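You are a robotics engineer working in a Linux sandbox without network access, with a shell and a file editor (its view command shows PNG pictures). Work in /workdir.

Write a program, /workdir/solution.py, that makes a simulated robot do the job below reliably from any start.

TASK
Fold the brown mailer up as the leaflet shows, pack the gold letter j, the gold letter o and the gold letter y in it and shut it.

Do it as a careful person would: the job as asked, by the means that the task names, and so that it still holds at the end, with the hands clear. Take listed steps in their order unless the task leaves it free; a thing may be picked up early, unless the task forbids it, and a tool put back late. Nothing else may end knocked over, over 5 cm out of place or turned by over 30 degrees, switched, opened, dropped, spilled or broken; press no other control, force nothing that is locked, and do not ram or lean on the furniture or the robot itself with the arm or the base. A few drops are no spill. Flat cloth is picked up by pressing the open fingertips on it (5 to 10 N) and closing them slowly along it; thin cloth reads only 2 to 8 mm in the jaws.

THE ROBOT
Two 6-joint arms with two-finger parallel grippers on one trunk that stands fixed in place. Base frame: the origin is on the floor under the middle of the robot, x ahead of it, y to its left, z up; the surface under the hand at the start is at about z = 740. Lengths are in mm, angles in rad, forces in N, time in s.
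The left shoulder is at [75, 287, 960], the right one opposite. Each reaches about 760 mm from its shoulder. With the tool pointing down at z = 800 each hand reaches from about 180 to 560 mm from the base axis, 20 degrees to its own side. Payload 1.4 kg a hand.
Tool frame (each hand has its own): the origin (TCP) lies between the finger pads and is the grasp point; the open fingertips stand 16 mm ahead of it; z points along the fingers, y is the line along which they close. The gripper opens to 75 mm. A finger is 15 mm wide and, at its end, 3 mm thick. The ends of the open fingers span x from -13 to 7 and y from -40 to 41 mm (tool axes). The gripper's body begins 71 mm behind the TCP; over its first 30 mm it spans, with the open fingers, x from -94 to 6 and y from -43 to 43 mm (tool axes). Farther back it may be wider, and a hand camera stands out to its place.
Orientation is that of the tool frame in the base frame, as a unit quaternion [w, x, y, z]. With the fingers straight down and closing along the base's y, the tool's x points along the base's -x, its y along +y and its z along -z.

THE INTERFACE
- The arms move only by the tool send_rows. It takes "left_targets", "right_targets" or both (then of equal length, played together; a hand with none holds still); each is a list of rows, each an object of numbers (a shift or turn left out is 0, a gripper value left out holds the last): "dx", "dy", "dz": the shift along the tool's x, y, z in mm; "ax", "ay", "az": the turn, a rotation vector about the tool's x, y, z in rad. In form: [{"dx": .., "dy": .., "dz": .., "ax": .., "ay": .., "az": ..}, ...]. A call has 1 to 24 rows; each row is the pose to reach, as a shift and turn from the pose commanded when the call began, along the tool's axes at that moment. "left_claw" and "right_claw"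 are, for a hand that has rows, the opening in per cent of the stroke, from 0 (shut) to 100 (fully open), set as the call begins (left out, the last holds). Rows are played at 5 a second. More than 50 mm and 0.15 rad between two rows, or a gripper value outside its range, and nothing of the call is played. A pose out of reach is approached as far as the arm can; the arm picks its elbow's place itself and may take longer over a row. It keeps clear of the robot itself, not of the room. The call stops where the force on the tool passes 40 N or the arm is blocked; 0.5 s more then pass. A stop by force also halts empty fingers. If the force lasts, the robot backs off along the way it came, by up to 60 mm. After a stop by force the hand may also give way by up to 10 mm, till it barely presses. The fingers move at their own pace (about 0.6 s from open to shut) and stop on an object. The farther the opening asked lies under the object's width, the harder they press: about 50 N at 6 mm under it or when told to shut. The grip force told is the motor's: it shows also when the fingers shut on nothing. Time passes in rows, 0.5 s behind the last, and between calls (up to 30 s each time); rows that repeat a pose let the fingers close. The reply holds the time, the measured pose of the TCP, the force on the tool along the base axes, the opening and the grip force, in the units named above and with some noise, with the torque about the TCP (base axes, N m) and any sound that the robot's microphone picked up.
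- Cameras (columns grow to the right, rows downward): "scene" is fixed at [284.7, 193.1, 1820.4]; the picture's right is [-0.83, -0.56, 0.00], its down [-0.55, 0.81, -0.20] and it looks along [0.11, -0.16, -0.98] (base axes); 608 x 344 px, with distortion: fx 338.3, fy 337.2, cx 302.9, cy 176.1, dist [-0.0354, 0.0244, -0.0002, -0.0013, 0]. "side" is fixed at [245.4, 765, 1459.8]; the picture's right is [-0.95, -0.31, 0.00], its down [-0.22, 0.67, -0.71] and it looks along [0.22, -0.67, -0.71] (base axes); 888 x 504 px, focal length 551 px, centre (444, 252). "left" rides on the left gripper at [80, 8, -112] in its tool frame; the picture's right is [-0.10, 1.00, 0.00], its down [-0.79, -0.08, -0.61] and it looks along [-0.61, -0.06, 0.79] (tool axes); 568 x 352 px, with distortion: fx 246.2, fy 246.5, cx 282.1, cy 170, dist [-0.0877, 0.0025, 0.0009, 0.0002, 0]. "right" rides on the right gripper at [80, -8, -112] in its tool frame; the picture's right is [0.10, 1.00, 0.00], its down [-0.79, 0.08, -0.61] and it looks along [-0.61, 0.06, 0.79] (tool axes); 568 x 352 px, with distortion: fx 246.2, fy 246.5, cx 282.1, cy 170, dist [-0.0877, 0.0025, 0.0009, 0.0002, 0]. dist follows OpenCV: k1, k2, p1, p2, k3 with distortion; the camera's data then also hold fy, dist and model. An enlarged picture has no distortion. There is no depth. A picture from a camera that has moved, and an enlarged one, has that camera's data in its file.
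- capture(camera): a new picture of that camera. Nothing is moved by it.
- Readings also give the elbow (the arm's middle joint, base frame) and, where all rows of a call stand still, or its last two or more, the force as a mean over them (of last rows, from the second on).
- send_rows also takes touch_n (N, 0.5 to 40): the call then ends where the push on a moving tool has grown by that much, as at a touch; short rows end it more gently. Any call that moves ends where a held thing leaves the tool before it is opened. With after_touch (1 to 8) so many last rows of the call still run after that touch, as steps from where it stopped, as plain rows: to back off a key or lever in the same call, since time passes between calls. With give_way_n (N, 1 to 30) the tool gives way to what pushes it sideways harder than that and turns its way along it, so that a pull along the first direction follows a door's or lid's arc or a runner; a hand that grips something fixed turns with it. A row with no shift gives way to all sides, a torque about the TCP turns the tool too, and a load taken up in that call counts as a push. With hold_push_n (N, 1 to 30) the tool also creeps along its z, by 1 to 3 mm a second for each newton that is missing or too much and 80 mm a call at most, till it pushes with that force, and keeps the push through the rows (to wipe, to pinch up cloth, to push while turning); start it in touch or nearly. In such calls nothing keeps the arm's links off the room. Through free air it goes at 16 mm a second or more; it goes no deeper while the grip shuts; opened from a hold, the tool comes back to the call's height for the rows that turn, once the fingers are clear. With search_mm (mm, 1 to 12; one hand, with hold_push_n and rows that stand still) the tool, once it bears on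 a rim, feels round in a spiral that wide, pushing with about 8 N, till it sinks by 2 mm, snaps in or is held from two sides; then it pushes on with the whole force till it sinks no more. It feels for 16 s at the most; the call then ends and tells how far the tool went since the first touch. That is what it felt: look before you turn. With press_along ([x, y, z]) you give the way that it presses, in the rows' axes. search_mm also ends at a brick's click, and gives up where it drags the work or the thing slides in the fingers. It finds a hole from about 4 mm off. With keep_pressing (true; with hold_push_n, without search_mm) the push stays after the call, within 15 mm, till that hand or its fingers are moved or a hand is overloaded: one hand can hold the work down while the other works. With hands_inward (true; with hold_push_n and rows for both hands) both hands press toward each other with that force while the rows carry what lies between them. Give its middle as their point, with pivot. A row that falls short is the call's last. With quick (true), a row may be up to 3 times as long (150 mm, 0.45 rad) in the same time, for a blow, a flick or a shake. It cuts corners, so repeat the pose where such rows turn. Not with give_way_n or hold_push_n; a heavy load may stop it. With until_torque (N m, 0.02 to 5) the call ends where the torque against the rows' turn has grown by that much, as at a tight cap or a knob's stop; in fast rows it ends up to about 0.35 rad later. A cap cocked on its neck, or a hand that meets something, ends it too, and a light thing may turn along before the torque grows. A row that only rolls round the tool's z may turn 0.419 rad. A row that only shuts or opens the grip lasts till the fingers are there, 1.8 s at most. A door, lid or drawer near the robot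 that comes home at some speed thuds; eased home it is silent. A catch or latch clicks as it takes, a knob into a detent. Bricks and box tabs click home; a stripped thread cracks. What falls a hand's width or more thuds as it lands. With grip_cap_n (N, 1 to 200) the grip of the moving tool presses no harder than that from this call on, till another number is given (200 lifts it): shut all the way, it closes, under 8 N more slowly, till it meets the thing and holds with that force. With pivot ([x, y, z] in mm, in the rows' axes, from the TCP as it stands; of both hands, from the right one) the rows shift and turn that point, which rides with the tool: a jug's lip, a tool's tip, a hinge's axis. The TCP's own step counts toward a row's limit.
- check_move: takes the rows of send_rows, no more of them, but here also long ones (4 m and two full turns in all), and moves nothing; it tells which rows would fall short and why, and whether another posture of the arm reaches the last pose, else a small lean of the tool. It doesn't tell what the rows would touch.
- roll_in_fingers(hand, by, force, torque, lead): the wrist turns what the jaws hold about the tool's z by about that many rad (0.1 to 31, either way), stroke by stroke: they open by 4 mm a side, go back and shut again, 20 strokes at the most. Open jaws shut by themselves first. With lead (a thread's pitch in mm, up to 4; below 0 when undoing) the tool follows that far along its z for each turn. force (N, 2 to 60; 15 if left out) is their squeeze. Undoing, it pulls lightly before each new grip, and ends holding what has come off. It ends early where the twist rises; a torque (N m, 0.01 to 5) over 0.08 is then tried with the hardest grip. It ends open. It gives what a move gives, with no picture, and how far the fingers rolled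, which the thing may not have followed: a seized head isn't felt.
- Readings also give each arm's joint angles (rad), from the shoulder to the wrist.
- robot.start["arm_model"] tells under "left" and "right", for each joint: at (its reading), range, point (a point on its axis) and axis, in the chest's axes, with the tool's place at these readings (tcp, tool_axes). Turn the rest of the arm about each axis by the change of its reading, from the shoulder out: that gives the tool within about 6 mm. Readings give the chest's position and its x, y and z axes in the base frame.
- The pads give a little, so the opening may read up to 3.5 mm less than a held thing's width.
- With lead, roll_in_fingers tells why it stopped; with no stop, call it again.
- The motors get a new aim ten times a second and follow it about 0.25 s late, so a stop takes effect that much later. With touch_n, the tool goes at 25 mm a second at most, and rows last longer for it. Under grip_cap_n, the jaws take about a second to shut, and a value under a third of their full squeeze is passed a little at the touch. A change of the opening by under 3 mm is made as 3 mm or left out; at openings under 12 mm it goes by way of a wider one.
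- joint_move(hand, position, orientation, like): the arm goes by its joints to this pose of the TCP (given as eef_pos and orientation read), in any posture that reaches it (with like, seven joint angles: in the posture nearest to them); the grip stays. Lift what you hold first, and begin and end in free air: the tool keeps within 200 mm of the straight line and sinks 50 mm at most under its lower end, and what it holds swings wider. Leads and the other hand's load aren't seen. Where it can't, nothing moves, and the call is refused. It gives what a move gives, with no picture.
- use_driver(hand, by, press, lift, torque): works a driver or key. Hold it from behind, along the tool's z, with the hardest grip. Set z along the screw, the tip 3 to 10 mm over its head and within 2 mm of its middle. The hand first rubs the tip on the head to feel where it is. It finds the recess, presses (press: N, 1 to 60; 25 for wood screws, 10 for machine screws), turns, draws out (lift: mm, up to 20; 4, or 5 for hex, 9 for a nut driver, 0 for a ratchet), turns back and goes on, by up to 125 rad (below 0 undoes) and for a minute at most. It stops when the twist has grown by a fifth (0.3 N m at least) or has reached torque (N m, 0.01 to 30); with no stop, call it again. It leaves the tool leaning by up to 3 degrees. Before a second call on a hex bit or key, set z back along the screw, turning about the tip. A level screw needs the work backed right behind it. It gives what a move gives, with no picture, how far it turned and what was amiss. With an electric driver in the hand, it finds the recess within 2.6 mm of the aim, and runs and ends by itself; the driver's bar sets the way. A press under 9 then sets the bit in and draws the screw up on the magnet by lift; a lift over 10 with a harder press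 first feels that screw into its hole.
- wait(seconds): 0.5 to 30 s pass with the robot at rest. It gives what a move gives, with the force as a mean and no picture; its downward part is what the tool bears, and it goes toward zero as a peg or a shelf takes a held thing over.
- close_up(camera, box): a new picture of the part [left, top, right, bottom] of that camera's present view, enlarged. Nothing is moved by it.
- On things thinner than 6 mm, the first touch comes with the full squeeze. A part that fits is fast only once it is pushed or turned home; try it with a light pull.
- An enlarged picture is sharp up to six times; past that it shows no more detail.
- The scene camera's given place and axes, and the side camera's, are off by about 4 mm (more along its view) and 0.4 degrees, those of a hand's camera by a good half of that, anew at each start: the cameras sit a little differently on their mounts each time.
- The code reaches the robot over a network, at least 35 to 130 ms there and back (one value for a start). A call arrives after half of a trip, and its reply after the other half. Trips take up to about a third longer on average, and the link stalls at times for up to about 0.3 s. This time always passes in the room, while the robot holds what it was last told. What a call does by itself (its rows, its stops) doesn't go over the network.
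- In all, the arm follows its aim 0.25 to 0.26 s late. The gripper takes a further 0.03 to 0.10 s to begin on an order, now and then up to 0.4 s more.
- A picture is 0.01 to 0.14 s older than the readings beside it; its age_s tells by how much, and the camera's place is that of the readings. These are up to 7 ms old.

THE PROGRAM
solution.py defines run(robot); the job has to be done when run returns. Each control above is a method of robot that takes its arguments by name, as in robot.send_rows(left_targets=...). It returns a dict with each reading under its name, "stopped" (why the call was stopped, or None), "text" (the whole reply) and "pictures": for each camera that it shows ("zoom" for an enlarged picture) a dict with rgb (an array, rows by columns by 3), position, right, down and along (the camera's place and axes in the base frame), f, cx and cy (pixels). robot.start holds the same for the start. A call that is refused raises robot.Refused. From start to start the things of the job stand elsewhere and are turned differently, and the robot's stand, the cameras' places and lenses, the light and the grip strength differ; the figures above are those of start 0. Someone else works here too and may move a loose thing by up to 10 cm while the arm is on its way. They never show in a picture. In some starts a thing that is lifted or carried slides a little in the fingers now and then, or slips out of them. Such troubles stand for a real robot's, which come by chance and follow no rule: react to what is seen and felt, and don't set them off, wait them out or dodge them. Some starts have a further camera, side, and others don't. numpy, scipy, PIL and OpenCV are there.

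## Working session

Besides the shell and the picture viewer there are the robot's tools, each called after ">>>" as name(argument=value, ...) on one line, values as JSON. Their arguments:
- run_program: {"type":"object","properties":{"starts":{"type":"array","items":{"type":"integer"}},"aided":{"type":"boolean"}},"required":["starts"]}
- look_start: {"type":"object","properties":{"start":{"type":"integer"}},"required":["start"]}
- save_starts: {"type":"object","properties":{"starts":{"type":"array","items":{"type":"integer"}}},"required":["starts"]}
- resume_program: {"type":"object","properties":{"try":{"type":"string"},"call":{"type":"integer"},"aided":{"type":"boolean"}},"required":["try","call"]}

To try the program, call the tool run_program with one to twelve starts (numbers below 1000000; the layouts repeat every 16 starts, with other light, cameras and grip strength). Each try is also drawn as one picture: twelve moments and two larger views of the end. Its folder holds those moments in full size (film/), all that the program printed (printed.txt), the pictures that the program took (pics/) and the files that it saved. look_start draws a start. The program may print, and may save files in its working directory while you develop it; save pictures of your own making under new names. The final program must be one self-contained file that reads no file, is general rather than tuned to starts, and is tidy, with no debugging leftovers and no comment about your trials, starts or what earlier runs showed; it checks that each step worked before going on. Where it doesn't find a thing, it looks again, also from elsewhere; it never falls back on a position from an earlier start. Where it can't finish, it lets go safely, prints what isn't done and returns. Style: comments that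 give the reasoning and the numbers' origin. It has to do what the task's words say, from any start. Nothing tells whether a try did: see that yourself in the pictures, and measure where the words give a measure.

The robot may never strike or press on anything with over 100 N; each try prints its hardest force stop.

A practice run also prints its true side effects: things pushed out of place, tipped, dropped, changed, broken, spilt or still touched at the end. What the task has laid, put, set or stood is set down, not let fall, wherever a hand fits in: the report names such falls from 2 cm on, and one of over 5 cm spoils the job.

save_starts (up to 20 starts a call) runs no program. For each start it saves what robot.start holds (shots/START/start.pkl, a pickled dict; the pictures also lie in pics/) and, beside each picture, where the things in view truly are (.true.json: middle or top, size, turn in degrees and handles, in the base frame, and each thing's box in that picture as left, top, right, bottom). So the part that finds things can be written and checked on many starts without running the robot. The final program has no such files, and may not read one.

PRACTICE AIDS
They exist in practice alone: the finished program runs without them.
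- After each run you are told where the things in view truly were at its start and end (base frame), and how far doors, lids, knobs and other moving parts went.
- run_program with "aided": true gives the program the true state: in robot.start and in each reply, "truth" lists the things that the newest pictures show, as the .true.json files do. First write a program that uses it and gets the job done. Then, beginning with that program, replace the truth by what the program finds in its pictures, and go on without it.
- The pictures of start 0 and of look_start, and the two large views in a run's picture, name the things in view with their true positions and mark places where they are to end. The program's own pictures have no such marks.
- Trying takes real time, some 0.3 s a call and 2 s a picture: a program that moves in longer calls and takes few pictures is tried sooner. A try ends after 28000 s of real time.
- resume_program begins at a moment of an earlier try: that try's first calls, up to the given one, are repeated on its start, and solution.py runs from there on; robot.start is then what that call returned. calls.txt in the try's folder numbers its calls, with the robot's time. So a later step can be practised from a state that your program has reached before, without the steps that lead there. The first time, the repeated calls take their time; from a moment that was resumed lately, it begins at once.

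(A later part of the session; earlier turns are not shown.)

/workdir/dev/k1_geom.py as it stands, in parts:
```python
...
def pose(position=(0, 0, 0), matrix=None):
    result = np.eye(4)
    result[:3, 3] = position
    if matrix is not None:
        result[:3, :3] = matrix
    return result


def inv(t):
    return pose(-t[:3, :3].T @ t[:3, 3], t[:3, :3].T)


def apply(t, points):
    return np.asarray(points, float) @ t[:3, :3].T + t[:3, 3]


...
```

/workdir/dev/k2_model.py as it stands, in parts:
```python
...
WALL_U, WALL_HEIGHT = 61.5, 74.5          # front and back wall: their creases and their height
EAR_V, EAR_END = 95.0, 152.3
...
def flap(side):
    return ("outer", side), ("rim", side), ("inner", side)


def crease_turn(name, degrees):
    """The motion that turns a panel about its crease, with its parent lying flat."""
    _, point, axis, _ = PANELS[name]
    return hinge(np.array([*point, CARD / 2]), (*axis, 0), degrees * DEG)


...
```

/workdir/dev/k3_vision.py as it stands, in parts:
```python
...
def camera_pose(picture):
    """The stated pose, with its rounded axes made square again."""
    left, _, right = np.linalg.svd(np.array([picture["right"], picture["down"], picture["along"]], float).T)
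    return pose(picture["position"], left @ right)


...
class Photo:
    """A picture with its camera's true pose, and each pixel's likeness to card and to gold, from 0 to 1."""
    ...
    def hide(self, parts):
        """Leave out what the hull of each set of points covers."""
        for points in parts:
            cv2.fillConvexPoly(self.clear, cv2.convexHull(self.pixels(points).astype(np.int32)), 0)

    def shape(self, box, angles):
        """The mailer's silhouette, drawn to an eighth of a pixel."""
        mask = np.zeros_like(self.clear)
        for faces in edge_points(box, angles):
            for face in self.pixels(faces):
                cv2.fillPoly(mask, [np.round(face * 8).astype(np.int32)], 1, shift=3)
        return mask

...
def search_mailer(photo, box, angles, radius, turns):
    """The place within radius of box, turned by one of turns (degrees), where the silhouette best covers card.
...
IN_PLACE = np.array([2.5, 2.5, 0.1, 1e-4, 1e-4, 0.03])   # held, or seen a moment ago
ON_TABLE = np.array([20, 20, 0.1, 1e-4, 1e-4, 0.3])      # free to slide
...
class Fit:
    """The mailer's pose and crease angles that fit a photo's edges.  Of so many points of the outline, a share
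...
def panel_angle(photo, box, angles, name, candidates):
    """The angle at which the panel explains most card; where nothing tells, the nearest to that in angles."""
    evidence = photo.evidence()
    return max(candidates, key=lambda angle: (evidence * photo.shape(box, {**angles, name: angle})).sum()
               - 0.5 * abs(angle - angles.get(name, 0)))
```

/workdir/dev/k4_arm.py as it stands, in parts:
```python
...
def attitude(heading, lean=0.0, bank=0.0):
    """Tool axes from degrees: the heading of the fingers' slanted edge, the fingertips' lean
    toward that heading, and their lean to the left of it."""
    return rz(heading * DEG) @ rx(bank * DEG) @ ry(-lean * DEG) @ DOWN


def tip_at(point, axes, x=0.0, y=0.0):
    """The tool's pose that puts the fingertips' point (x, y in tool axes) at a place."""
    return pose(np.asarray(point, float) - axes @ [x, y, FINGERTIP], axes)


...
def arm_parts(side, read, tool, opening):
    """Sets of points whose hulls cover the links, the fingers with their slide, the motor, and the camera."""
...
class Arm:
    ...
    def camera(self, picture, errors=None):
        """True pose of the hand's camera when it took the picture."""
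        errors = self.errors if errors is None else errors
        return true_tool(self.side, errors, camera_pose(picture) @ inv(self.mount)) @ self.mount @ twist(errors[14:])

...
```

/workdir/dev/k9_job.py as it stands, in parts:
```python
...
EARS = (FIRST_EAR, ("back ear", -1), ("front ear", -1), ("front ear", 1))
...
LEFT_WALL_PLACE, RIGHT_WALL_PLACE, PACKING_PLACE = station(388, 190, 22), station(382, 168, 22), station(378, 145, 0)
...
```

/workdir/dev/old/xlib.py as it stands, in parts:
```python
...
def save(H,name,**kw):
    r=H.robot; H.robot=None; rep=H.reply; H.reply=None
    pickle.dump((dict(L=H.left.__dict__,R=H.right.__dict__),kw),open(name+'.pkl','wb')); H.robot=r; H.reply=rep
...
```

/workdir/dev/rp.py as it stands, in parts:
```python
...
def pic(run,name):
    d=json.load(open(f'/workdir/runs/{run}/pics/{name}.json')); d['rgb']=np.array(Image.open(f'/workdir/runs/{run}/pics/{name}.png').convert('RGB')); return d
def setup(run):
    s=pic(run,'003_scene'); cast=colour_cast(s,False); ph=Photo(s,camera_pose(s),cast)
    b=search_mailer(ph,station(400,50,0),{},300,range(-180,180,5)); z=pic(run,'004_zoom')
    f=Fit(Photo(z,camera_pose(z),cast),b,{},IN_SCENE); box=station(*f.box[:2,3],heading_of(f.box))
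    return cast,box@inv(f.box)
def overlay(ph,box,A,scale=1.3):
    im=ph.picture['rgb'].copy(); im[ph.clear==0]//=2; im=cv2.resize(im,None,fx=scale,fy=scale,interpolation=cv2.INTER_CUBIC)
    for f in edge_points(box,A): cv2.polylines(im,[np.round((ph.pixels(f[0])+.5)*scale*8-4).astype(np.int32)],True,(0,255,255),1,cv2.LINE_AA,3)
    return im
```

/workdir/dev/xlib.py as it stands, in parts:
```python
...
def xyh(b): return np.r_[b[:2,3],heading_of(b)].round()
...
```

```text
truly, at the start (base frame, mm): brown mailer middle [304.0, 119.0, 741.0], turned -103.0 degrees; gold letter j middle [273.0, -222.0, 757.0], turned 56.0 degrees; brown mailer inside top [308.0, 118.0, 743.0], turned -103.0 degrees; gold letter o middle [346.0, -272.0, 757.0], turned 56.0 degrees; gold letter y middle [419.0, -321.0, 757.0], turned 56.0 degrees; order board middle [346.0, -272.0, 744.0], turned 56.0 degrees; brown mailer right outer wall middle [275.0, -14.0, 741.0], turned to 0.0 degrees (shut 90.0, open 0.0); brown mailer right front ear middle [182.0, 21.0, 741.0], turned to -0.0 degrees (shut 90.0, open 0.0); brown mailer front wall middle [208.0, 141.0, 741.0], turned to 0.0 degrees (shut 90.0, open 0.0); brown mailer right wall top middle [266.0, -54.0, 741.0], turned to 0.0 degrees (shut 90.0, open 0.0); brown mailer right back ear middle [373.0, -22.0, 741.0], turned to 0.0 degrees (shut 90.0, open 0.0); brown mailer back wall middle [401.0, 98.0, 741.0], turned to -0.0 degrees (shut 90.0, open 0.0); brown mailer right inner wall middle [257.0, -93.0, 741.0], turned to 0.0 degrees (shut 90.0, open 0.0); brown mailer left outer wall middle [334.0, 252.0, 741.0], turned to 0.0 degrees (shut 90.0, open 0.0); brown mailer left front ear middle [236.0, 260.0, 741.0], turned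 to -0.0 degrees (shut 90.0, open 0.0); brown mailer right lid wing middle [471.0, -36.0, 741.0], turned to 0.0 degrees (shut 90.0, open 0.0)
truly, at the end (base frame, mm): brown mailer middle [436.0, 209.0, 742.0], turned -63.0 degrees; gold letter j middle [273.0, -222.0, 757.0], turned 56.0 degrees; brown mailer inside top [439.0, 211.0, 743.0], turned -63.0 degrees; gold letter o middle [346.0, -272.0, 757.0], turned 56.0 degrees; gold letter y middle [419.0, -321.0, 757.0], turned 56.0 degrees; brown mailer left inner wall middle [352.0, 373.0, 821.0], turned to 19.7 degrees (shut 90.0, open 0.0); brown mailer left wall top middle [362.0, 353.0, 788.0], turned to 0.8 degrees (shut 90.0, open 0.0); brown mailer left outer wall middle [377.0, 324.0, 764.0], turned to 36.4 degrees (shut 90.0, open 0.0); brown mailer left front ear middle [338.0, 266.0, 787.0], turned to 89.4 degrees (shut 90.0, open 0.0); order board middle [346.0, -272.0, 744.0], turned 56.0 degrees; brown mailer left back ear middle [455.0, 326.0, 786.0], turned to 89.4 degrees (shut 90.0, open 0.0); brown mailer left lid wing middle [530.0, 387.0, 829.0], turned to 0.0 degrees (shut 90.0, open 0.0)
truly, parts that move: brown mailer right outer wall turns from 90 (shut) to 0 (open) degrees: 0 at the start, -0.7 to 49.5 on the way, 17.4 at the end; brown mailer right front ear turns from 90 (shut) to 0 (open) degrees: -0 at the start, -0 to 172 on the way, 90 at the end; brown mailer front wall turns from 90 (shut) to 0 (open) degrees: 0 at the start, 0 to 92.2 on the way, 53.4 at the end; brown mailer right wall top turns from 90 (shut) to 0 (open) degrees: 0 at the start, -3.5 to 10.4 on the way, 0.5 at the end; brown mailer right back ear turns from 90 (shut) to 0 (open) degrees: 0 at the start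, 0 to 171.2 on the way, 88.7 at the end; brown mailer back wall turns from 90 (shut) to 0 (open) degrees: -0 at the start, -0.2 to 88.3 on the way, 40.6 at the end; brown mailer right inner wall turns from 90 (shut) to 0 (open) degrees: 0 at the start, 0 to 45.9 on the way, 18.8 at the end; brown mailer left outer wall turns from 90 (shut) to 0 (open) degrees: 0 at the start, -0.1 to 91.2 on the way, 36.4 at the end
Setback in raising front and back and locking the left wall: a wall has sagged under the finger.
Setback in raising front and back and locking the left wall: a wall has sagged under the finger.
Setback in raising front and back and locking the left wall: a wall has sagged under the finger.
Setback in raising front and back and locking the left wall: a wall has sagged under the finger.
Setback in raising front and back and locking the left wall: a wall has sagged under the finger.
Stopped: raising front and back and locking the left wall did not work in five attempts.  Not done: raising front and back and locking the left wall; locking the right wall; packing the letters; folding the lid's wings in; folding the tuck flap; shutting the lid.

start 231: the program ran to its end; ended at 1202 s after 638 calls; force stops 2, the hardest at 40 N; side effects: none; picture: runs/077_start231/film.png
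truly, at the start (base frame, mm): brown mailer middle [329.0, 171.0, 741.0], turned -90.0 degrees; gold letter j middle [317.0, -154.0, 757.0], turned 41.0 degrees; brown mailer inside top [333.0, 171.0, 743.0], turned -90.0 degrees; gold letter o middle [374.0, -220.0, 757.0], turned 41.0 degrees; gold letter y middle [433.0, -286.0, 757.0], turned 41.0 degrees; order board middle [374.0, -220.0, 744.0], turned 41.0 degrees; brown mailer right front ear middle [231.0, 48.0, 741.0], turned to -0.0 degrees (shut 90.0, open 0.0); brown mailer right inner wall middle [329.0, -46.0, 741.0], turned to 0.0 degrees (shut 90.0, open 0.0); brown mailer right outer wall middle [329.0, 35.0, 741.0], turned to 0.0 degrees (shut 90.0, open 0.0); brown mailer front wall middle [230.0, 171.0, 741.0], turned to 0.0 degrees (shut 90.0, open 0.0); brown mailer right wall top middle [329.0, -6.0, 741.0], turned to 0.0 degrees (shut 90.0, open 0.0); brown mailer right back ear middle [426.0, 48.0, 741.0], turned to 0.0 degrees (shut 90.0, open 0.0); brown mailer back wall middle [428.0, 171.0, 741.0], turned to -0.0 degrees (shut 90.0, open 0.0); brown mailer left front ear middle [231.0, 293.0, 741.0], turned to -0.0 degrees (shut 90.0, open 0.0); brown mailer left outer wall middle [328.0, 307.0, 741.0], turned to 0.0 degrees (shut 90.0, open 0.0); brown mailer left back ear middle [426.0, 293.0, 741.0], turned to 0.0 degrees (shut 90.0, open 0.0)
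truly, at the end (base frame, mm): brown mailer middle [373.0, 136.0, 741.0], turned -89.0 degrees; gold letter j middle [398.0, 136.0, 751.0], turned -179.0 degrees; brown mailer inside top [377.0, 136.0, 743.0], turned -89.0 degrees; gold letter y middle [361.0, 82.0, 751.0], turned 93.0 degrees; brown mailer left wall top middle [372.0, 231.0, 817.0], turned to 86.3 degrees (shut 90.0, open 0.0); brown mailer left front ear middle [337.0, 230.0, 778.0], turned to 89.6 degrees (shut 90.0, open 0.0); brown mailer left outer wall middle [371.0, 234.0, 779.0], turned to 89.7 degrees (shut 90.0, open 0.0); brown mailer left inner wall middle [372.0, 227.0, 780.0], turned to 93.1 degrees (shut 90.0, open 0.0); brown mailer left lid wing middle [373.0, 222.0, 786.0], turned to 92.4 degrees (shut 90.0, open 0.0); brown mailer left back ear middle [405.0, 231.0, 777.0], turned to 89.6 degrees (shut 90.0, open 0.0)
truly, parts that move: brown mailer right front ear turns from 90 (shut) to 0 (open) degrees: -0 at the start, -0 to 171 on the way, 89.6 at the end; brown mailer right inner wall turns from 90 (shut) to 0 (open) degrees: 0 at the start, 0 to 134.7 on the way, 85.9 at the end; brown mailer right outer wall turns from 90 (shut) to 0 (open) degrees: 0 at the start, -0.1 to 90.4 on the way, 89.7 at the end; brown mailer front wall turns from 90 (shut) to 0 (open) degrees: 0 at the start, 0 to 92.2 on the way, 89.3 at the end; brown mailer right wall top turns from 90 (shut) to 0 (open) degrees: 0 at the start, -0.5 to 94.8 on the way, 93.6 at the end; brown mailer right back ear turns from 90 (shut) to 0 (open) degrees: 0 at the start, 0 to 171.3 on the way, 89.6 at the end; brown mailer back wall turns from 90 (shut) to 0 (open) degrees: -0 at the start, -0.5 to 91 on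 the way, 91 at the end; brown mailer left front ear turns from 90 (shut) to 0 (open) degrees: -0 at the start, -0 to 172 on the way, 89.6 at the end
The mailer is folded up, holds the three letters and is shut.

start 232: the program ran to its end; ended at 910 s after 506 calls; force stops 0; side effects: none; picture: runs/077_start232/film.png
truly, at the start (base frame, mm): brown mailer middle [385.0, 253.0, 741.0], turned -107.0 degrees; gold letter j middle [399.0, -76.0, 757.0], turned 93.0 degrees; brown mailer inside top [389.0, 252.0, 743.0], turned -107.0 degrees; gold letter o middle [487.0, -72.0, 757.0], turned 93.0 degrees; gold letter y middle [574.0, -67.0, 757.0], turned 93.0 degrees; brown mailer front wall middle [290.0, 281.0, 741.0], turned to 0.0 degrees (shut 90.0, open 0.0); brown mailer right front ear middle [256.0, 164.0, 741.0], turned to -0.0 degrees (shut 90.0, open 0.0); brown mailer right outer wall middle [345.0, 123.0, 741.0], turned to 0.0 degrees (shut 90.0, open 0.0); brown mailer left front ear middle [327.0, 398.0, 741.0], turned to -0.0 degrees (shut 90.0, open 0.0); brown mailer right wall top middle [333.0, 84.0, 741.0], turned to 0.0 degrees (shut 90.0, open 0.0); brown mailer back wall middle [480.0, 224.0, 741.0], turned to -0.0 degrees (shut 90.0, open 0.0); brown mailer left outer wall middle [425.0, 383.0, 741.0], turned to 0.0 degrees (shut 90.0, open 0.0); brown mailer right back ear middle [443.0, 107.0, 741.0], turned to 0.0 degrees (shut 90.0, open 0.0); brown mailer right inner wall middle [322.0, 45.0, 741.0], turned to 0.0 degrees (shut 90.0, open 0.0); brown mailer left wall top middle [437.0, 422.0, 741.0], turned to 0.0 degrees (shut 90.0, open 0.0); brown mailer left back ear middle [514.0, 341.0, 741.0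], turned to 0.0 degrees (shut 90.0, open 0.0)
truly, at the end (base frame, mm): brown mailer middle [430.0, 205.0, 742.0], turned -64.0 degrees; gold letter j middle [399.0, -76.0, 757.0], turned 93.0 degrees; brown mailer inside top [434.0, 207.0, 743.0], turned -64.0 degrees; gold letter o middle [487.0, -72.0, 757.0], turned 93.0 degrees; gold letter y middle [574.0, -67.0, 757.0], turned 93.0 degrees; brown mailer left inner wall middle [349.0, 370.0, 822.0], turned to 19.2 degrees (shut 90.0, open 0.0); brown mailer left wall top middle [359.0, 349.0, 789.0], turned to 0.8 degrees (shut 90.0, open 0.0); brown mailer left outer wall middle [374.0, 320.0, 764.0], turned to 37.2 degrees (shut 90.0, open 0.0); brown mailer left front ear middle [334.0, 264.0, 787.0], turned to 89.5 degrees (shut 90.0, open 0.0); brown mailer left back ear middle [452.0, 322.0, 786.0], turned to 89.7 degrees (shut 90.0, open 0.0); brown mailer left lid wing middle [527.0, 381.0, 829.0], turned to 0.1 degrees (shut 90.0, open 0.0)
truly, parts that move: brown mailer front wall turns from 90 (shut) to 0 (open) degrees: 0 at the start, 0 to 92.2 on the way, 53.4 at the end; brown mailer right front ear turns from 90 (shut) to 0 (open) degrees: -0 at the start, -0 to 171.2 on the way, 88.5 at the end; brown mailer right outer wall turns from 90 (shut) to 0 (open) degrees: 0 at the start, -0.1 to 52.8 on the way, 18.5 at the end; brown mailer left front ear turns from 90 (shut) to 0 (open) degrees: -0 at the start, -0 to 172 on the way, 89.5 at the end; brown mailer right wall top turns from 90 (shut) to 0 (open) degrees: 0 at the start, -0.4 to 9 on the way, 0.5 at the end; brown mailer back wall turns from 90 (shut) to 0 (open) degrees: -0 at the start, -0.1 to 88.7 on the way, 40.9 at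 the end; brown mailer left outer wall turns from 90 (shut) to 0 (open) degrees: 0 at the start, -0.1 to 92.6 on the way, 37.2 at the end; brown mailer right back ear turns from 90 (shut) to 0 (open) degrees: 0 at the start, 0 to 172 on the way, 88.1 at the end
Setback in raising front and back and locking the left wall: a wall has sagged under the finger.
Setback in raising front and back and locking the left wall: a wall has sagged under the finger.
Setback in raising front and back and locking the left wall: a wall has sagged under the finger.
Setback in raising front and back and locking the left wall: a wall has sagged under the finger.
Setback in raising front and back and locking the left wall: a wall has sagged under the finger.
Stopped: raising front and back and locking the left wall did not work in five attempts.  Not done: raising front and back and locking the left wall; locking the right wall; packing the letters; folding the lid's wings in; folding the tuck flap; shutting the lid.
```

```bash
cd /workdir; for s in 230 232 228; do echo == $s; ls runs/077_start$s/pics | grep png | tr '\n' ' '; echo; done; sed -n '/def look(/,/def seen_angles/p' dev/k7_look.py; cat dev/pm.py
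```

```text
== 230
000_left.png 000_right.png 000_scene.png 000_side.png 003_scene.png 004_zoom.png 006_left.png 010_left.png 014_left.png 017_left.png 021_left.png 025_left.png 029_left.png 033_left.png 035_zoom.png 038_right.png 042_right.png 046_right.png 050_right.png 054_right.png 057_right.png 061_right.png 064_right.png 067_zoom.png 069_zoom.png 073_zoom.png 088_zoom.png 098_zoom.png 101_zoom.png 108_zoom.png 112_zoom.png 127_zoom.png 142_zoom.png 157_zoom.png 172_zoom.png 193_zoom.png 198_zoom.png 207_zoom.png 212_zoom.png 219_zoom.png 228_zoom.png 231_zoom.png 237_zoom.png 241_zoom.png 254_zoom.png 259_zoom.png 268_zoom.png 272_zoom.png 277_zoom.png 287_zoom.png 291_zoom.png 299_zoom.png 302_zoom.png 308_zoom.png 311_zoom.png 315_zoom.png 322_zoom.png 326_zoom.png 332_zoom.png 337_zoom.png 343_zoom.png 347_zoom.png 353_zoom.png 357_zoom.png 368_zoom.png 372_zoom.png 378_zoom.png 384_zoom.png 393_zoom.png 406_zoom.png 408_zoom.png 414_zoom.png 417_zoom.png 421_zoom.png 431_zoom.png 435_zoom.png 444_zoom.png 457_zoom.png 459_zoom.png 463_zoom.png 473_zoom.png 477_zoom.png 486_zoom.png 499_zoom.png 501_zoom.png 507_zoom.png 510_zoom.png 514_zoom.png 524_zoom.png 528_zoom.png 537_zoom.png 549_zoom.png 552_zoom.png 556_zoom.png 565_zoom.png 569_zoom.png 578_zoom.png 591_zoom.png 
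== 232
000_left.png 000_right.png 000_scene.png 000_side.png 003_scene.png 004_zoom.png 006_left.png 010_left.png 014_left.png 018_left.png 021_left.png 025_left.png 029_left.png 033_left.png 035_zoom.png 038_right.png 042_right.png 046_right.png 050_right.png 053_right.png 057_right.png 061_right.png 065_right.png 068_zoom.png 071_zoom.png 075_zoom.png 090_zoom.png 099_zoom.png 103_zoom.png 110_zoom.png 113_zoom.png 129_zoom.png 144_zoom.png 159_zoom.png 173_zoom.png 191_zoom.png 196_zoom.png 206_zoom.png 211_zoom.png 218_zoom.png 227_zoom.png 231_zoom.png 236_zoom.png 246_zoom.png 250_zoom.png 258_zoom.png 261_zoom.png 267_zoom.png 270_zoom.png 275_zoom.png 281_zoom.png 285_zoom.png 292_zoom.png 296_zoom.png 302_zoom.png 307_zoom.png 313_zoom.png 317_zoom.png 328_zoom.png 332_zoom.png 338_zoom.png 343_zoom.png 352_zoom.png 365_zoom.png 367_zoom.png 373_zoom.png 376_zoom.png 380_zoom.png 390_zoom.png 394_zoom.png 403_zoom.png 416_zoom.png 418_zoom.png 422_zoom.png 432_zoom.png 436_zoom.png 445_zoom.png 458_zoom.png 460_zoom.png 466_zoom.png 469_zoom.png 474_zoom.png 483_zoom.png 487_zoom.png 496_zoom.png 509_zoom.png 511_zoom.png 517_zoom.png 520_zoom.png 524_zoom.png 534_zoom.png 538_zoom.png 547_zoom.png 560_zoom.png 
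== 228
000_left.png 000_right.png 000_scene.png 000_side.png 003_scene.png 004_zoom.png 006_left.png 010_left.png 014_left.png 018_left.png 022_left.png 026_left.png 029_left.png 033_left.png 035_zoom.png 038_right.png 042_right.png 046_right.png 050_right.png 054_right.png 057_right.png 061_right.png 064_right.png 068_zoom.png 071_zoom.png 075_zoom.png 090_zoom.png 100_zoom.png 103_zoom.png 110_zoom.png 113_zoom.png 128_zoom.png 144_zoom.png 158_zoom.png 172_zoom.png 187_zoom.png 205_zoom.png 209_zoom.png 218_zoom.png 224_zoom.png 230_zoom.png 239_zoom.png 242_zoom.png 249_zoom.png 254_zoom.png 257_zoom.png 267_zoom.png 272_zoom.png 279_zoom.png 283_zoom.png 289_zoom.png 292_zoom.png 296_zoom.png 303_zoom.png 307_zoom.png 313_zoom.png 317_zoom.png 324_zoom.png 328_zoom.png 339_zoom.png 343_zoom.png 349_zoom.png 353_zoom.png 363_zoom.png 365_zoom.png 444_zoom.png 447_zoom.png 451_zoom.png 454_zoom.png 490_zoom.png 493_zoom.png 496_zoom.png 500_zoom.png 525_zoom.png 526_scene.png 527_zoom.png 530_zoom.png 533_zoom.png 537_zoom.png 557_zoom.png 560_zoom.png 563_zoom.png 566_zoom.png 587_zoom.png 590_zoom.png 593_zoom.png 596_zoom.png 616_zoom.png 
    def look(self, *names):
        """Follow the mailer, and the named panels, with the hands where they are.  Gives how far it has moved.
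        Panels are asked for only while a hand holds the mailer."""
        fit = self.fit_mailer(self.box, names, [IN_PLACE] if names else [IN_PLACE, ON_TABLE])
        if fit.share < 0.8:      # a wall or flap may stand otherwise than was thought
            fit = better(fit, self.fit_mailer(self.box, self.with_walls(names), [IN_PLACE]))
        if fit.share < 0.8:      # or someone may have moved the mailer, by up to 100 mm
            elsewhere = search_mailer(self.scene_photo(), self.box, self.angles, 130, range(-44, 45, 4))
            fit = better(fit, self.fit_mailer(elsewhere, names))
        expect(fit.share > 0.55, "the mailer does not look as it should")
        self.angles.update({name: fit.angles[name] for name in names})
        return self.settle(fit)

    def survey(self, *names):
        """With the arms out of the way, measure the mailer's place and the angles of the named panels."""
        self.park(self.right, self.left)
        fit = self.fit_mailer(self.box, names)
        if fit.share < 0.75:
            fit = self.find_mailer(self.with_walls(names))
        self.settle(fit)
        self.angles.update({name: fit.angles[name] for name in names})
        self.note("survey", *names)  # DEV

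    def approach(self, arm, tool, jaws=None):
        """To a pose near the mailer, which may have been shifted meanwhile.
        Past 30 mm, the step's plan may no longer be in reach."""
        self.travel(arm, tool, jaws)
        shift = self.look()
        expect(shift <= 30, "the mailer has been moved")
        if shift > 4:
            self.go(arm, tool)

    def calibration_views(self, arm):
        """Seven poses that show much of the blank from 265 mm, and differ as widely as can be in the joints.
        The camera's line of sight is taken 20 degrees off the fingers, where they do not hide it."""
        photo = self.hand_photo(arm)
        edges = np.concatenate([faces[1] for faces in edge_points(self.box, {})])
        views = []
        for heading, lean, bank, u, v in itertools.product((-70, -45, -20, 5, 25), (-15, 0, 15, 30), (-15, 0, 15),
                                                           (0, 50, 100, 150), (-50, 30, 110, 190)):
            axes = attitude(heading * arm.side, lean, bank * arm.side)
            eye = apply(self.box, [u, v * arm.side, 0]) - 265 * axes @ [-0.35, 0, 0.94]
            tool = pose(eye - axes @ arm.mount[:3, 3], axes)
            # Nearer to the robot than x = 200, the beam that carries the arms hides the blank's front.
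            # The 85 mm of height leave room for the errors that are not yet known.
            if eye[0] > 200 and tool[2, 3] > TABLE + 85 and arm.margin(tool) > 0.12:
                photo.camera = tool @ arm.mount
                seen = sample(photo.clear, photo.pixels(edges)).mean()
                views += [(seen, inverse(arm.side, tool)[0], tool)] * int(seen > 0.2)
        views = sorted(views, key=lambda view: -view[0])[:max(len(views) * 2 // 3, 12)]
        chosen = views[:1]
        while 0 < len(chosen) < 7:
            chosen.append(max(views, key=lambda view: min(np.linalg.norm(view[1] - other[1]) for other in chosen)))
        return [view[2] for view in chosen]

    def calibrate(self, arm):
        """Fit the arm's errors to its camera's views of the flat blank.  Gives whether that worked: it takes
        five views, whose 30 numbers outweigh the 20 errors, and a blank that has lain still."""
        arm.sightings = []
        for tool in self.calibration_views(arm):
            with contextlib.suppress(Setback):      # a view from short of the pose serves as well
                self.travel(arm, inv(self.box) @ tool)
            photo = self.hand_photo(arm)
            guesses = (self.box, search_mailer(photo, self.box, {}, 60, range(-12, 13, 3)))
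            fit = max((Fit(photo, guess, {}, IN_HAND) for guess in guesses), key=lambda fit: fit.share)
            self.note("sighting", fit=fit, arm=arm)  # DEV
            if fit.share * fit.points > 55 and fit.share > 0.8:
                arm.add_sighting(photo, self.box, fit)
        before = self.box
        self.survey()
        return len(arm.sightings) >= 5 and gap(before, self.box) < 3

    def seen_angles(self, arm, tool, names, most):
"""pm.py RUN from to cols height [kinds]: montage of a run's pictures by number"""
import sys, glob, os
from PIL import Image, ImageDraw
run, a, b, cols, h = sys.argv[1], int(sys.argv[2]), int(sys.argv[3]), int(sys.argv[4]), int(sys.argv[5])
kinds = sys.argv[6].split(",") if len(sys.argv) > 6 else None
fs = [f for f in sorted(glob.glob(f"/workdir/runs/{run}/pics/*.png")) if os.path.basename(f)[:3].isdigit() and a <= int(os.path.basename(f)[:3]) <= b and (not kinds or any(k in os.path.basename(f) for k in kinds))]
w = int(h * 1.3)
rows = (len(fs) + cols - 1) // cols
M = Image.new("RGB", (cols * w, rows * h))
for i, f in enumerate(fs):
    im = Image.open(f).convert("RGB"); im.thumbnail((w, h))
    ImageDraw.Draw(im).text((2, 2), os.path.basename(f)[:-4], fill=(255, 0, 0))
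    M.paste(im, (i % cols * w, i // cols * h))
M.save("/workdir/dev/m.png"); print(len(fs), M.size)
```

```bash
cd /workdir/dev && python3 - <<'EOF'
from PIL import Image, ImageDraw
fs=[('230',n) for n in (393,406,457,499)]+[('232',n) for n in (352,365,416,458)]
M=Image.new('RGB',(4*440,2*400))
for i,(s,n) in enumerate(fs):
    im=Image.open('/workdir/runs/077_start%s/pics/%d_zoom.png'%(s,n)).convert('RGB'); im.thumbnail((440,400)); ImageDraw.Draw(im).text((2,2),'%s %d'%(s,n),fill=(255,0,0)); M.paste(im,(i%4*440,i//4*400))
M.save('m.png')
EOF
cat k3_vision.py | sed -n '/^class Fit/,/^def search_mailer/p'; sed -n '/def scene_photo/,/def look(/p' k7_look.py
```

```text
class Fit:
    """The mailer's pose and crease angles that fit a photo's edges.  Of so many points of the outline, a share
    is met to about 1.5 pixels.  play tells by how many degrees some panels may be off their angles."""

    def __init__(self, photo, box, angles, spread, play=None):
        play = play or {}
        scale = np.r_[spread, list(play.values())]

        def state(x):
            moved = x * scale
            return box @ twist(moved[:6]), {**angles, **{n: angles.get(n, 0) + a for n, a in zip(play, moved[6:])}}

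        x = np.zeros(len(scale))
        for reach in (24, 14, 7, 4, 3)[int(spread[0] < 10):]:      # pixels: from coarse to fine
            faces, numbers, at, across = outline_of(photo, *state(x))
            offset = find_edges(photo, at, across, reach)
            good = np.isfinite(offset)
            found = (at * across).sum(1) + offset

            def misfit(x):
                points = np.concatenate(edge_points(*state(x)), 1)[faces[good], numbers[good]]
                off = ((photo.pixels(points) * across[good]).sum(1) - found[good]) / max(reach / 6, 0.6)
                return np.r_[np.sign(off) * np.sqrt(np.log1p(off ** 2)), x]      # stray edges count little

            fit = least_squares(misfit, x, max_nfev=8, ftol=1e-3, x_scale="jac")
            x = fit.x
        self.box, self.angles = state(x)
        self.points = len(at)
        self.share = (np.abs(fit.fun[:-len(x)]) < 1.4).sum() / max(self.points, 30)
        self.information = (fit.jac.T @ fit.jac / np.outer(scale, scale))[:6, :6]


def panel_angle(photo, box, angles, name, candidates):
    """The angle at which the panel explains most card; where nothing tells, the nearest to that in angles."""
    evidence = photo.evidence()
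    return max(candidates, key=lambda angle: (evidence * photo.shape(box, {**angles, name: angle})).sum()
               - 0.5 * abs(angle - angles.get(name, 0)))

    def scene_photo(self, points=None):
        """The whole scene, or the part with these points enlarged, with a border of 14 pixels."""
        if points is None:
            picture = self.robot.capture(camera="scene")["pictures"]["scene"]
        else:
            whole = self.robot.start["pictures"]["scene"]
            at = Photo(whole, self.scene_error @ camera_pose(whole), self.casts["scene"]).pixels(points)
            size = np.array(whole["rgb"].shape[1::-1])
            box = np.r_[np.clip(at.min(0) - 14, 0, size - 28), np.clip(at.max(0) + 14, 28, size)]
            picture = self.robot.close_up(camera="scene", box=box.tolist())["pictures"]["zoom"]
        photo = Photo(picture, self.scene_error @ camera_pose(picture), self.casts["scene"])
        for arm in (self.left, self.right):
            photo.hide(arm_parts(arm.side, arm.read, arm.tool, arm.width))
        return photo

    def hand_photo(self, arm):
        self.hands.take(self.robot.wait(seconds=0.5))      # pictures are up to 0.14 s older than their pose
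        picture = self.robot.capture(camera=arm.hand)["pictures"][arm.hand]
        photo = Photo(picture, arm.camera(picture), self.casts[arm.hand])
        photo.hide(finger_parts(arm.tool, arm.width))
        return photo

    def overviews(self):
        """Photos of the table with the arms parked: the scene camera's, and if need be each hand's from above."""
        self.park(self.left, self.right)
        yield self.scene_photo()
        for arm in (self.right, self.left):
            self.travel(arm, inv(self.box) @ pose([300, 200 * arm.side, 1010], attitude(0, 14)), jaws=75)
            photo = self.hand_photo(arm)
            self.park(arm)
            yield photo

    def fit_mailer(self, box, names=(), spreads=(ON_TABLE,)):
        """Fit to a close-up of the place box.  The named panels may be at any angle.
        The other folded ones have 6 degrees of play, or 1.5 once they are locked; a raised lid has 3."""
        angles = dict(self.angles)
        states = (angles, {**angles, **dict.fromkeys(names, 0)})
        photo = self.scene_photo(np.concatenate([faces[0] for state in states for faces in edge_points(box, state)]))

        def fit(box):
            play = dict.fromkeys(("lid", "tuck", ("wing", 1), ("wing", -1)), 3) if angles.get("back", 0) > 45 else {}
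            play.update({name: 1.5 if name in self.locked else 6 for name in angles})
            best = Fit(photo, box, angles, spreads[0], play)
            for spread in spreads[1:] * int(best.share < 0.96):
                best = better(best, Fit(photo, box, angles, spread, play))
            return best

        if names:
            box = fit(box).box
            for name in names + names[:-1]:      # twice round, since one panel may hide another
                angles[name] = panel_angle(photo, box, angles, name, range(0, 105, 4))
        return fit(box)

    def find_mailer(self, names=(), spread=ON_TABLE, turns=range(-44, 45, 4)):
        """Seek it all over the table, with one camera after the other."""
        for photo in self.overviews():
            fit = self.fit_mailer(search_mailer(photo, self.box, self.angles, 300, turns), names, [spread])
            if fit.share > 0.7:
                return fit
        raise Unfinished("the mailer cannot be made out")

    def settle(self, fit):
        """Take the fitted place as the mailer's.  Gives how far that is from where it was thought to be."""
        before, self.box = self.box, station(*fit.box[:2, 3], heading_of(fit.box))
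        self.note("look", fit=fit, before=before)  # DEV
        return gap(before, self.box)

    def with_walls(self, names):
        walls = ("back", "front", ("outer", 1), ("outer", -1))
        return names + tuple(name for name in walls if name in self.angles and name not in names)

    def look(self, *names):
```

View /workdir/dev/m.png

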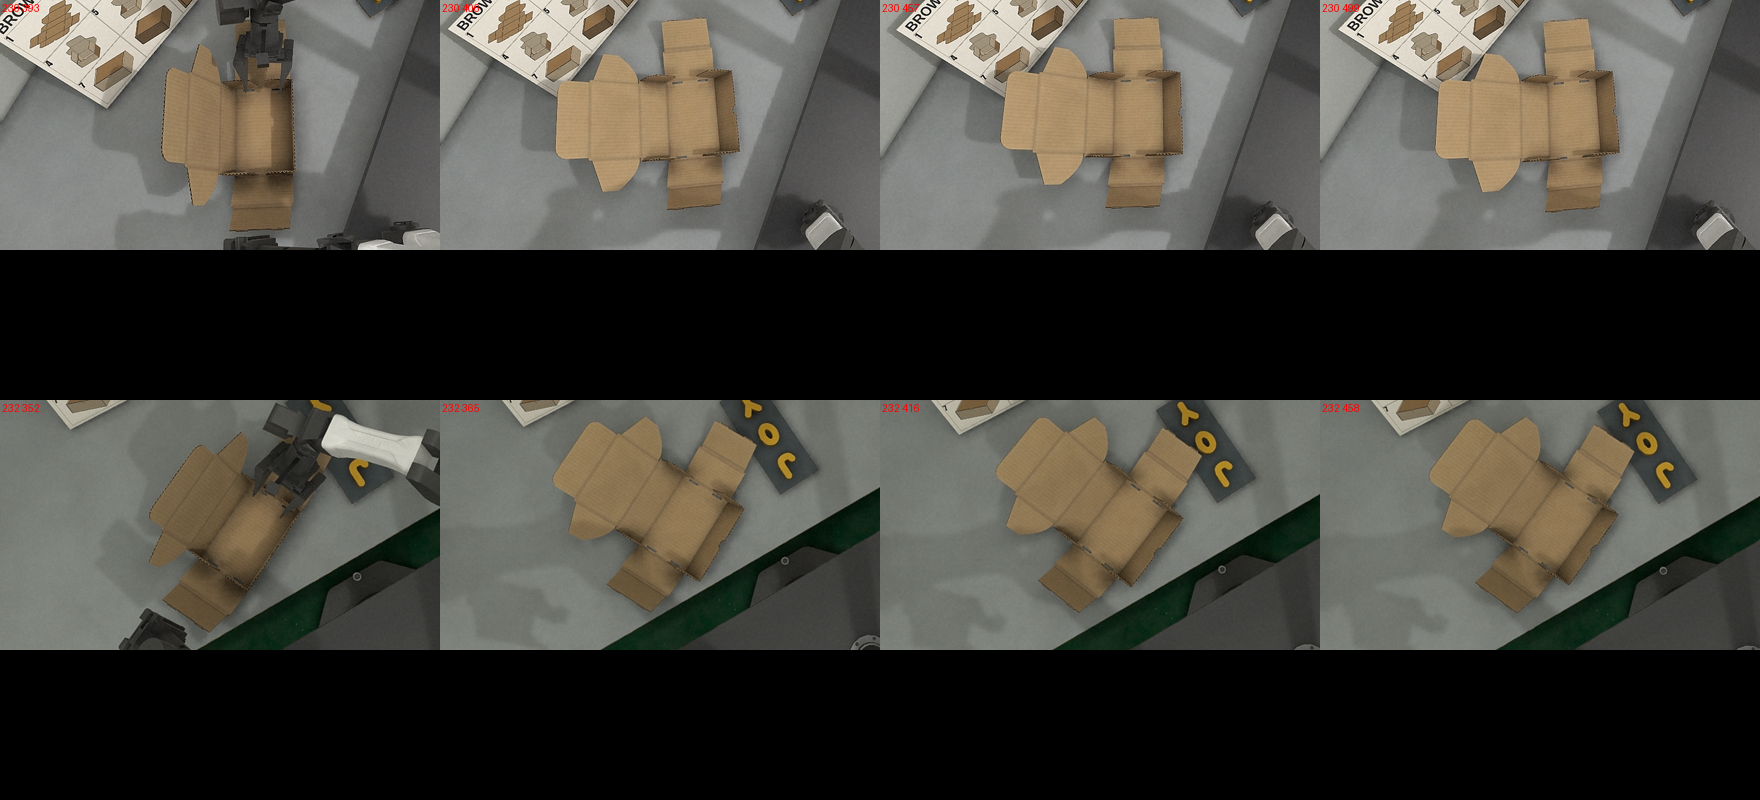

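```bash
cd /workdir/dev && ls | tr '\n' ' '; ls ../runs/077_start230; cat ../runs/077_start230/pics/393_zoom.json | head -c 900; echo; sed -n 345,362p ../runs/077_start230/calls.txt | tr '\n' ';'; sed -n '/^class Photo/,/^class Fit/p' k3_vision.py; sed -n '/class Looking/,/def scene_photo/p' k7_look.py
```

```text
004_start15.pkl 004_start6.pkl astdiff.py astdiff2.py base.py build.py cal1.py cal2.py cal3.py clear.pkl clr.py cv.py cv2_.py dry.py e.py e1.py e2.py e3.py e4.py e5.py e70.py e71.py e72.py e73.py e74.py e75.py ed.py final.sh fitclear.py fitclear2.py fitclear3.py fitk.py k1_geom.py k2_model.py k3_vision.py k4_arm.py k5_letters.py k6_work.py k7_look.py k8_fold.py k9_job.py lay.py lg.sh log.txt m.png mk.sh old pm.py rl.sh rp.py shot.py t.py t1.py t10.py t11.py t12.py t13.py t14.py t15.py t16.py t17.py t18.py t19.py t2.py t3.py t4.py t5.py t6.py t7.py t8.py t9.py tv.py tv1.py tv2.py x1.py x10.py x11.py x12.py x13.py x14.py x15.py x16.py x17.py x18.py x19.py x2.py x20.py x21.py x22.py x23.py x3.py x4.py x5.py x6.py x7.py x8.py x9.py xlib.py calls.txt
film
film.png
pics
printed.txt
solution.py
{"position": [259.1, 305.5, 1763.9], "right": [-0.9284, -0.3715, 0.0], "down": [-0.3504, 0.8757, -0.3323], "along": [0.1235, -0.3085, -0.9432], "f": 631.9, "cx": 415.8, "cy": 61.8, "age_s": 0.048}
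345 627.6 s send_rows;346 629.4 s send_rows;347 629.5 s close_up;348 630.9 s send_rows;349 632.1 s send_rows;350 634.2 s send_rows;351 635.4 s send_rows;352 637.5 s send_rows;353 638.7 s send_rows;354 641.1 s send_rows;355 642.4 s send_rows;356 645.5 s send_rows;357 651.0 s send_rows;358 652.1 s send_rows;359 652.3 s close_up;360 656.1 s send_rows;361 656.1 s close_up;362 657.7 s send_rows;class Photo:
    """A picture with its camera's true pose, and each pixel's likeness to card and to gold, from 0 to 1."""

    def __init__(self, picture, camera, cast):
        self.picture, self.camera = picture, camera
        red, green, blue = channels(picture)
        self.brown, self.grey = red - blue * np.exp(cast[0]), (red + green + blue) / 3
        hue, leaf = (cv2.blur(layer - float(off), (2, 2)) for layer, off in zip(colours(picture), cast))
        self.card = np.clip((hue - 0.12) / 0.16, 0, 1) * np.clip((leaf + 0.07) / 0.05, 0, 1)      # not reddish wood
        self.gold = np.clip((hue - 0.7) / 0.25, 0, 1) * np.clip((leaf - 0.08) / 0.1, 0, 1)
        self.clear = np.ones(red.shape, np.uint8)      # 0 where the robot is in the way

    def pixels(self, points):
        """Where points of the base frame show, by OpenCV's lens model."""
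        seen, lens = apply(inv(self.camera), points), self.picture
        x, y = np.moveaxis(seen[..., :2] / np.maximum(seen[..., 2:], 10), -1, 0)
        if lens.get("dist") is not None:
            k1, k2, p1, p2, k3 = lens["dist"]
            r2 = np.minimum(x * x + y * y, 2.8)        # the model folds back far outside the picture
            k = 1 + k1 * r2 + k2 * r2 ** 2 + k3 * r2 ** 3
            x, y = x * k + 2 * p1 * x * y + p2 * (r2 + 2 * x * x), y * k + p1 * (r2 + 2 * y * y) + 2 * p2 * x * y
        return np.stack([lens["cx"] + lens["f"] * x, lens["cy"] + lens.get("fy", lens["f"]) * y], -1)

    def hide(self, parts):
        """Leave out what the hull of each set of points covers."""
        for points in parts:
            cv2.fillConvexPoly(self.clear, cv2.convexHull(self.pixels(points).astype(np.int32)), 0)

    def shape(self, box, angles):
        """The mailer's silhouette, drawn to an eighth of a pixel."""
        mask = np.zeros_like(self.clear)
        for faces in edge_points(box, angles):
            for face in self.pixels(faces):
                cv2.fillPoly(mask, [np.round(face * 8).astype(np.int32)], 1, shift=3)
        return mask

    def evidence(self):
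        """Above zero where there is card, below where there is none, zero where that cannot be seen."""
        return (2 * self.card - 1) * self.clear


def level_grid(centre, half, step):
    """Points of a level square; columns run along x, rows along y."""
    ticks = np.arange(-round(half / step), round(half / step) + 1) * step
    return centre + np.stack(np.broadcast_arrays(ticks[None], ticks[:, None], 0), -1)


def search_mailer(photo, box, angles, radius, turns):
    """The place within radius of box, turned by one of turns (degrees), where the silhouette best covers card.
    Both are laid out on the table's plane in cells of 4 mm; the blank fits in 400 mm round its origin."""
    seen = sample(photo.evidence(), photo.pixels(level_grid(box[:3, 3], 400 + radius, 4))).astype(np.float32)
    eye, best = photo.camera[:3, 3], (-np.inf, box)
    for turn in turns:
        turned = box @ pose(matrix=rz(turn * DEG))
        shape = np.zeros((201, 201), np.float32)
        for faces in edge_points(turned, angles):
            cast = eye + (faces[1] - eye) * (eye[2] - TABLE) / (eye[2] - faces[1][:, 2:])
            cv2.fillPoly(shape, [np.round((cast - turned[:3, 3])[:, :2] / 4 + 100).astype(np.int32)], 1)
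        # Card in a border of 20 mm counts against a place, or any brown furniture would fit.
        scores = cv2.matchTemplate(seen, 2 * shape - cv2.dilate(shape, np.ones((11, 11))), cv2.TM_CCORR)
        _, score, _, cell = cv2.minMaxLoc(scores)
        if score > best[0]:
            best = score, shifted(turned, [*(np.array(cell) - len(scores) // 2) * 4, 0])
    return best[1]


def outline_of(photo, box, angles):
    """The edge points on the silhouette that are in plain view: their face, number, pixel and outward direction."""
    points, directions = np.concatenate(edge_points(box, angles), 1), edge_directions(box, angles)
    at = photo.pixels(points)
    along = photo.pixels(points[0] + directions) - at[0]
    length = np.linalg.norm(along, axis=1)
    numbers = np.tile(np.flatnonzero(length > 0.3 * np.median(length[length > 0])), 2)      # not seen end on
    hands = np.repeat([1, -1], len(numbers) // 2)      # either side of an edge may be the outer one
    across = along[numbers][:, ::-1] * [1, -1] / length[numbers, None] * hands[:, None]
    faces = ((at[:, numbers] * across).sum(2)).argmax(0)
    at, shape = at[faces, numbers], photo.shape(box, angles)
    keep = np.all([sample(shape, at + k * across) < 0.3 for k in (2, 4.5, 7)]
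                  + [sample(photo.clear, at + k * across) > 0.9 for k in (-6, 6)], 0)
    return faces[keep], numbers[keep], at[keep], across[keep]


def find_edges(photo, at, across, reach):
    """Seek the step from card to table within reach pixels across each point.  Gives its offset, or nan where
    the hue drops by less than 0.18, about half of card's.  The wider the search, the broader a band of card it
    asks for, to pass over other things' brown edges."""
    band = max(8, reach)       # in half pixels
    steps = np.arange(-2 * reach - band, 2 * reach + band + 1) / 2
    lines, along = at[:, None] + across[:, None] * steps[:, None], across[:, None, ::-1] * [1, -1]
    brown, grey, clear = (np.mean([sample(layer, lines + k * along) for k in (-1, 0, 1)], 0)
                          for layer in (photo.brown, photo.grey, photo.clear))
    hue = np.where(clear > 0.9, np.clip(brown / (grey + 1), 0, 0.45), np.nan)
    windows = np.lib.stride_tricks.sliding_window_view(hue, 2 * band + 1, axis=1)
    drop = np.nan_to_num(windows[..., 1:band - 2].mean(2) - windows[..., band + 3:-1].mean(2))
    best = np.argmax(drop - 0.002 * np.abs(steps[band:-band]), 1)      # of equal steps, the nearer one
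    rows, near = np.arange(len(at))[:, None], best[:, None] + band + np.arange(-8, 9)
    weight = np.maximum(-np.diff(brown[rows, near]), 0) ** 2 + 1e-9
    offset = (weight * (steps[near[:, 1:]] - 0.25)).sum(1) / weight.sum(1)
    return np.where(drop[rows[:, 0], best] > 0.18, offset, np.nan)


# How far the mailer's pose may be off in a fit: shift and turn along u, v and z.
IN_PLACE = np.array([2.5, 2.5, 0.1, 1e-4, 1e-4, 0.03])   # held, or seen a moment ago
ON_TABLE = np.array([20, 20, 0.1, 1e-4, 1e-4, 0.3])      # free to slide
IN_SCENE = np.array([40, 40, 6, 0.007, 0.007, 0.3])      # with the stated errors of the scene camera
IN_HAND = np.array([50, 50, 50, 0.3, 0.3, 0.3])          # seen from a hand whose errors are not yet known
NEAR_HAND = np.array([2, 2, 2, 0.005, 0.005, 0.005])     # and once they are


class Fit:
class Looking(Moving):
    """Keeps track of the mailer with the scene camera, and uses the hands' cameras from nearby."""

    def __init__(self, robot):
        super().__init__(robot)
        self.scene_error = np.eye(4)       # from the scene camera's stated pose to its fitted one
        self.casts = {name: colour_cast(robot.start["pictures"][name], name != "scene")
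                      for name in ("scene", "left", "right")}
        self.locked = set()                # panels that the tabs hold at right angles

    def scene_photo(self, points=None):
```

```bash
cd /workdir/dev && cat rp.py; echo ----; cat t19.py; echo ---; cat t16.py | head -40; grep -n "seen 9\|seen 8\|seen 10\|seen 7" ../runs/069_start2*/log.txt | grep -E "seen [0-9]+ [0-9]+ l" | sed -E 's/.*start([0-9]+).*seen ([0-9]+ [0-9]+) l.*/\1: \2/' | tr '\n' ';'
```

```text
"""offline refit of a saved picture of an unaided run"""
from xlib import *
import json
from PIL import Image, ImageDraw
def pic(run,name):
    d=json.load(open(f'/workdir/runs/{run}/pics/{name}.json')); d['rgb']=np.array(Image.open(f'/workdir/runs/{run}/pics/{name}.png').convert('RGB')); return d
def setup(run):
    s=pic(run,'003_scene'); cast=colour_cast(s,False); ph=Photo(s,camera_pose(s),cast)
    b=search_mailer(ph,station(400,50,0),{},300,range(-180,180,5)); z=pic(run,'004_zoom')
    f=Fit(Photo(z,camera_pose(z),cast),b,{},IN_SCENE); box=station(*f.box[:2,3],heading_of(f.box))
    return cast,box@inv(f.box)
def overlay(ph,box,A,scale=1.3):
    im=ph.picture['rgb'].copy(); im[ph.clear==0]//=2; im=cv2.resize(im,None,fx=scale,fy=scale,interpolation=cv2.INTER_CUBIC)
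    for f in edge_points(box,A): cv2.polylines(im,[np.round((ph.pixels(f[0])+.5)*scale*8-4).astype(np.int32)],True,(0,255,255),1,cv2.LINE_AA,3)
    return im
----
from xlib import *
import lay
np.set_printoptions(precision=2)
st=pickle.load(open('/workdir/shots/10/start.pkl','rb'))
class R: start=st
W=Job(R); W.box=PACKING_PLACE
L={n:Letter(n,LETTERS[n],p) for n,p in tletters(lay.things(14).values()).items()}
l=L['y']; arm=W.right
for c,g,w in letter_grips(l):
  if w<20:
    for frame in (g,g@pose(matrix=rz(np.pi))):
      for lean in (33,40,46):
        tool=pad_at(l.place@frame,lean); pts=hand_points(w+22)
        print(round(heading_of(l.place@frame)),lean,inverse(-1,tool),[round(arm.margin(backed_off(tool,d)),2) for d in (0,95)],[round(wall_clearance(apply(inv(W.box)@backed_off(tool,d),pts))) for d in (0,50,95)])
---
from xlib import *
import json
best=None
for s in range(16):
    st=pickle.load(open(f'/workdir/shots/{s}/start.pkl','rb'))
    print(s,list(st['pictures']))
200: 91 84;204: 89 92;206: 87 87;208: 92 88;209: 94 87;211: 86 88;212: 91 86;213: 95 87;214: 92 85;215: 88 88;216: 97 87;220: 107 88;
```

```bash
cd /workdir/dev && cat > t20.py <<'EOF'
from rp import *
def state():
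    A=dict.fromkeys(EARS,89); A.update(zip(flap(1),(44,1,22))); A.update(zip(flap(-1),(19,1,22))); A.update(front=90,back=88); return A
def holder_mask(ph,box):
    axes=attitude(-90,-38); edge=np.array([-27,0,-1]); spot=apply(crease_turn('front',90),[-WALL_U-70.9,-EAR_V,29])
    T=box@pose(spot-axes@(edge+[0,-33.5,0]),axes); ph.hide(arm_parts(-1,T,T,69))
    T=box@tip_at([42,245,157],attitude(0,52)); ph.hide(arm_parts(1,T,T,30))
ims=[]
for run,names in (('077_start230',('393','444','486','537','578')),('077_start232',('352','403','445','496','547'))):
    cast,err=setup(run)
    for n in names:
        z=pic(run,n+'_zoom'); ph=Photo(z,err@camera_pose(z),cast); A=state()
        b=search_mailer(ph,LEFT_WALL_PLACE,A,60,range(-8,9,2)); holder_mask(ph,b)
        play=dict.fromkeys(("lid", "tuck", ("wing", 1), ("wing", -1)), 3); play.update({k:6 for k in A})
        b=Fit(ph,b,A,ON_TABLE,play).box
        f0=Fit(ph,b,A,IN_PLACE,play); b=f0.box; B=dict(A)
        for name in ('back','front','back'): B[name]=panel_angle(ph,b,B,name,range(0,105,4))
        f=Fit(ph,b,B,IN_PLACE,play)
        print(run,n,xyh(f.box),'first fit F%.0f B%.0f %.2f'%(f0.angles['front'],f0.angles['back'],f0.share),'scan',B['front'],B['back'],'fit F%.0f B%.0f %.2f'%(f.angles['front'],f.angles['back'],f.share),'eye',apply(inv(f.box),ph.camera[:3,3]).round())
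        if n==names[0]: ims.append(overlay(ph,f.box,f.angles,1.4))
h=min(i.shape[0] for i in ims); Image.fromarray(np.hstack([i[:h] for i in ims])).save('m.png')
EOF
python3 t20.py
```

```text
077_start230 393 [391. 190.  23.] first fit F88 B87 0.59 scan 92 68 fit F92 B69 0.95 eye [ -77.  157. 1020.]
077_start230 444 [412. 194.  22.] first fit F91 B88 0.70 scan 88 64 fit F88 B66 1.00 eye [ -99.  160. 1020.]
077_start230 486 [415. 197.  23.] first fit F91 B80 1.00 scan 104 80 fit F108 B79 1.00 eye [-102.  159. 1020.]
077_start230 537 [421. 194.  23.] first fit F91 B87 0.64 scan 104 64 fit F107 B63 1.00 eye [-108.  163. 1020.]
077_start230 578 [425. 196.  23.] first fit F91 B89 0.69 scan 88 68 fit F88 B67 1.00 eye [-111.  163. 1020.]
077_start232 352 [393. 197.  27.] first fit F92 B74 1.00 scan 88 72 fit F89 B74 1.00 eye [-199.   35. 1446.]
077_start232 403 [405. 193.  22.] first fit F92 B101 0.54 scan 84 68 fit F85 B68 1.00 eye [-211.   28. 1446.]
077_start232 445 [409. 194.  22.] first fit F92 B101 0.58 scan 88 68 fit F89 B68 1.00 eye [-215.   28. 1446.]
077_start232 496 [411. 195.  22.] first fit F92 B77 1.00 scan 88 76 fit F89 B77 1.00 eye [-217.   29. 1446.]
077_start232 547 [413. 194.  22.] first fit F92 B88 0.66 scan 92 68 fit F94 B67 1.00 eye [-219.   31. 1446.]
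```

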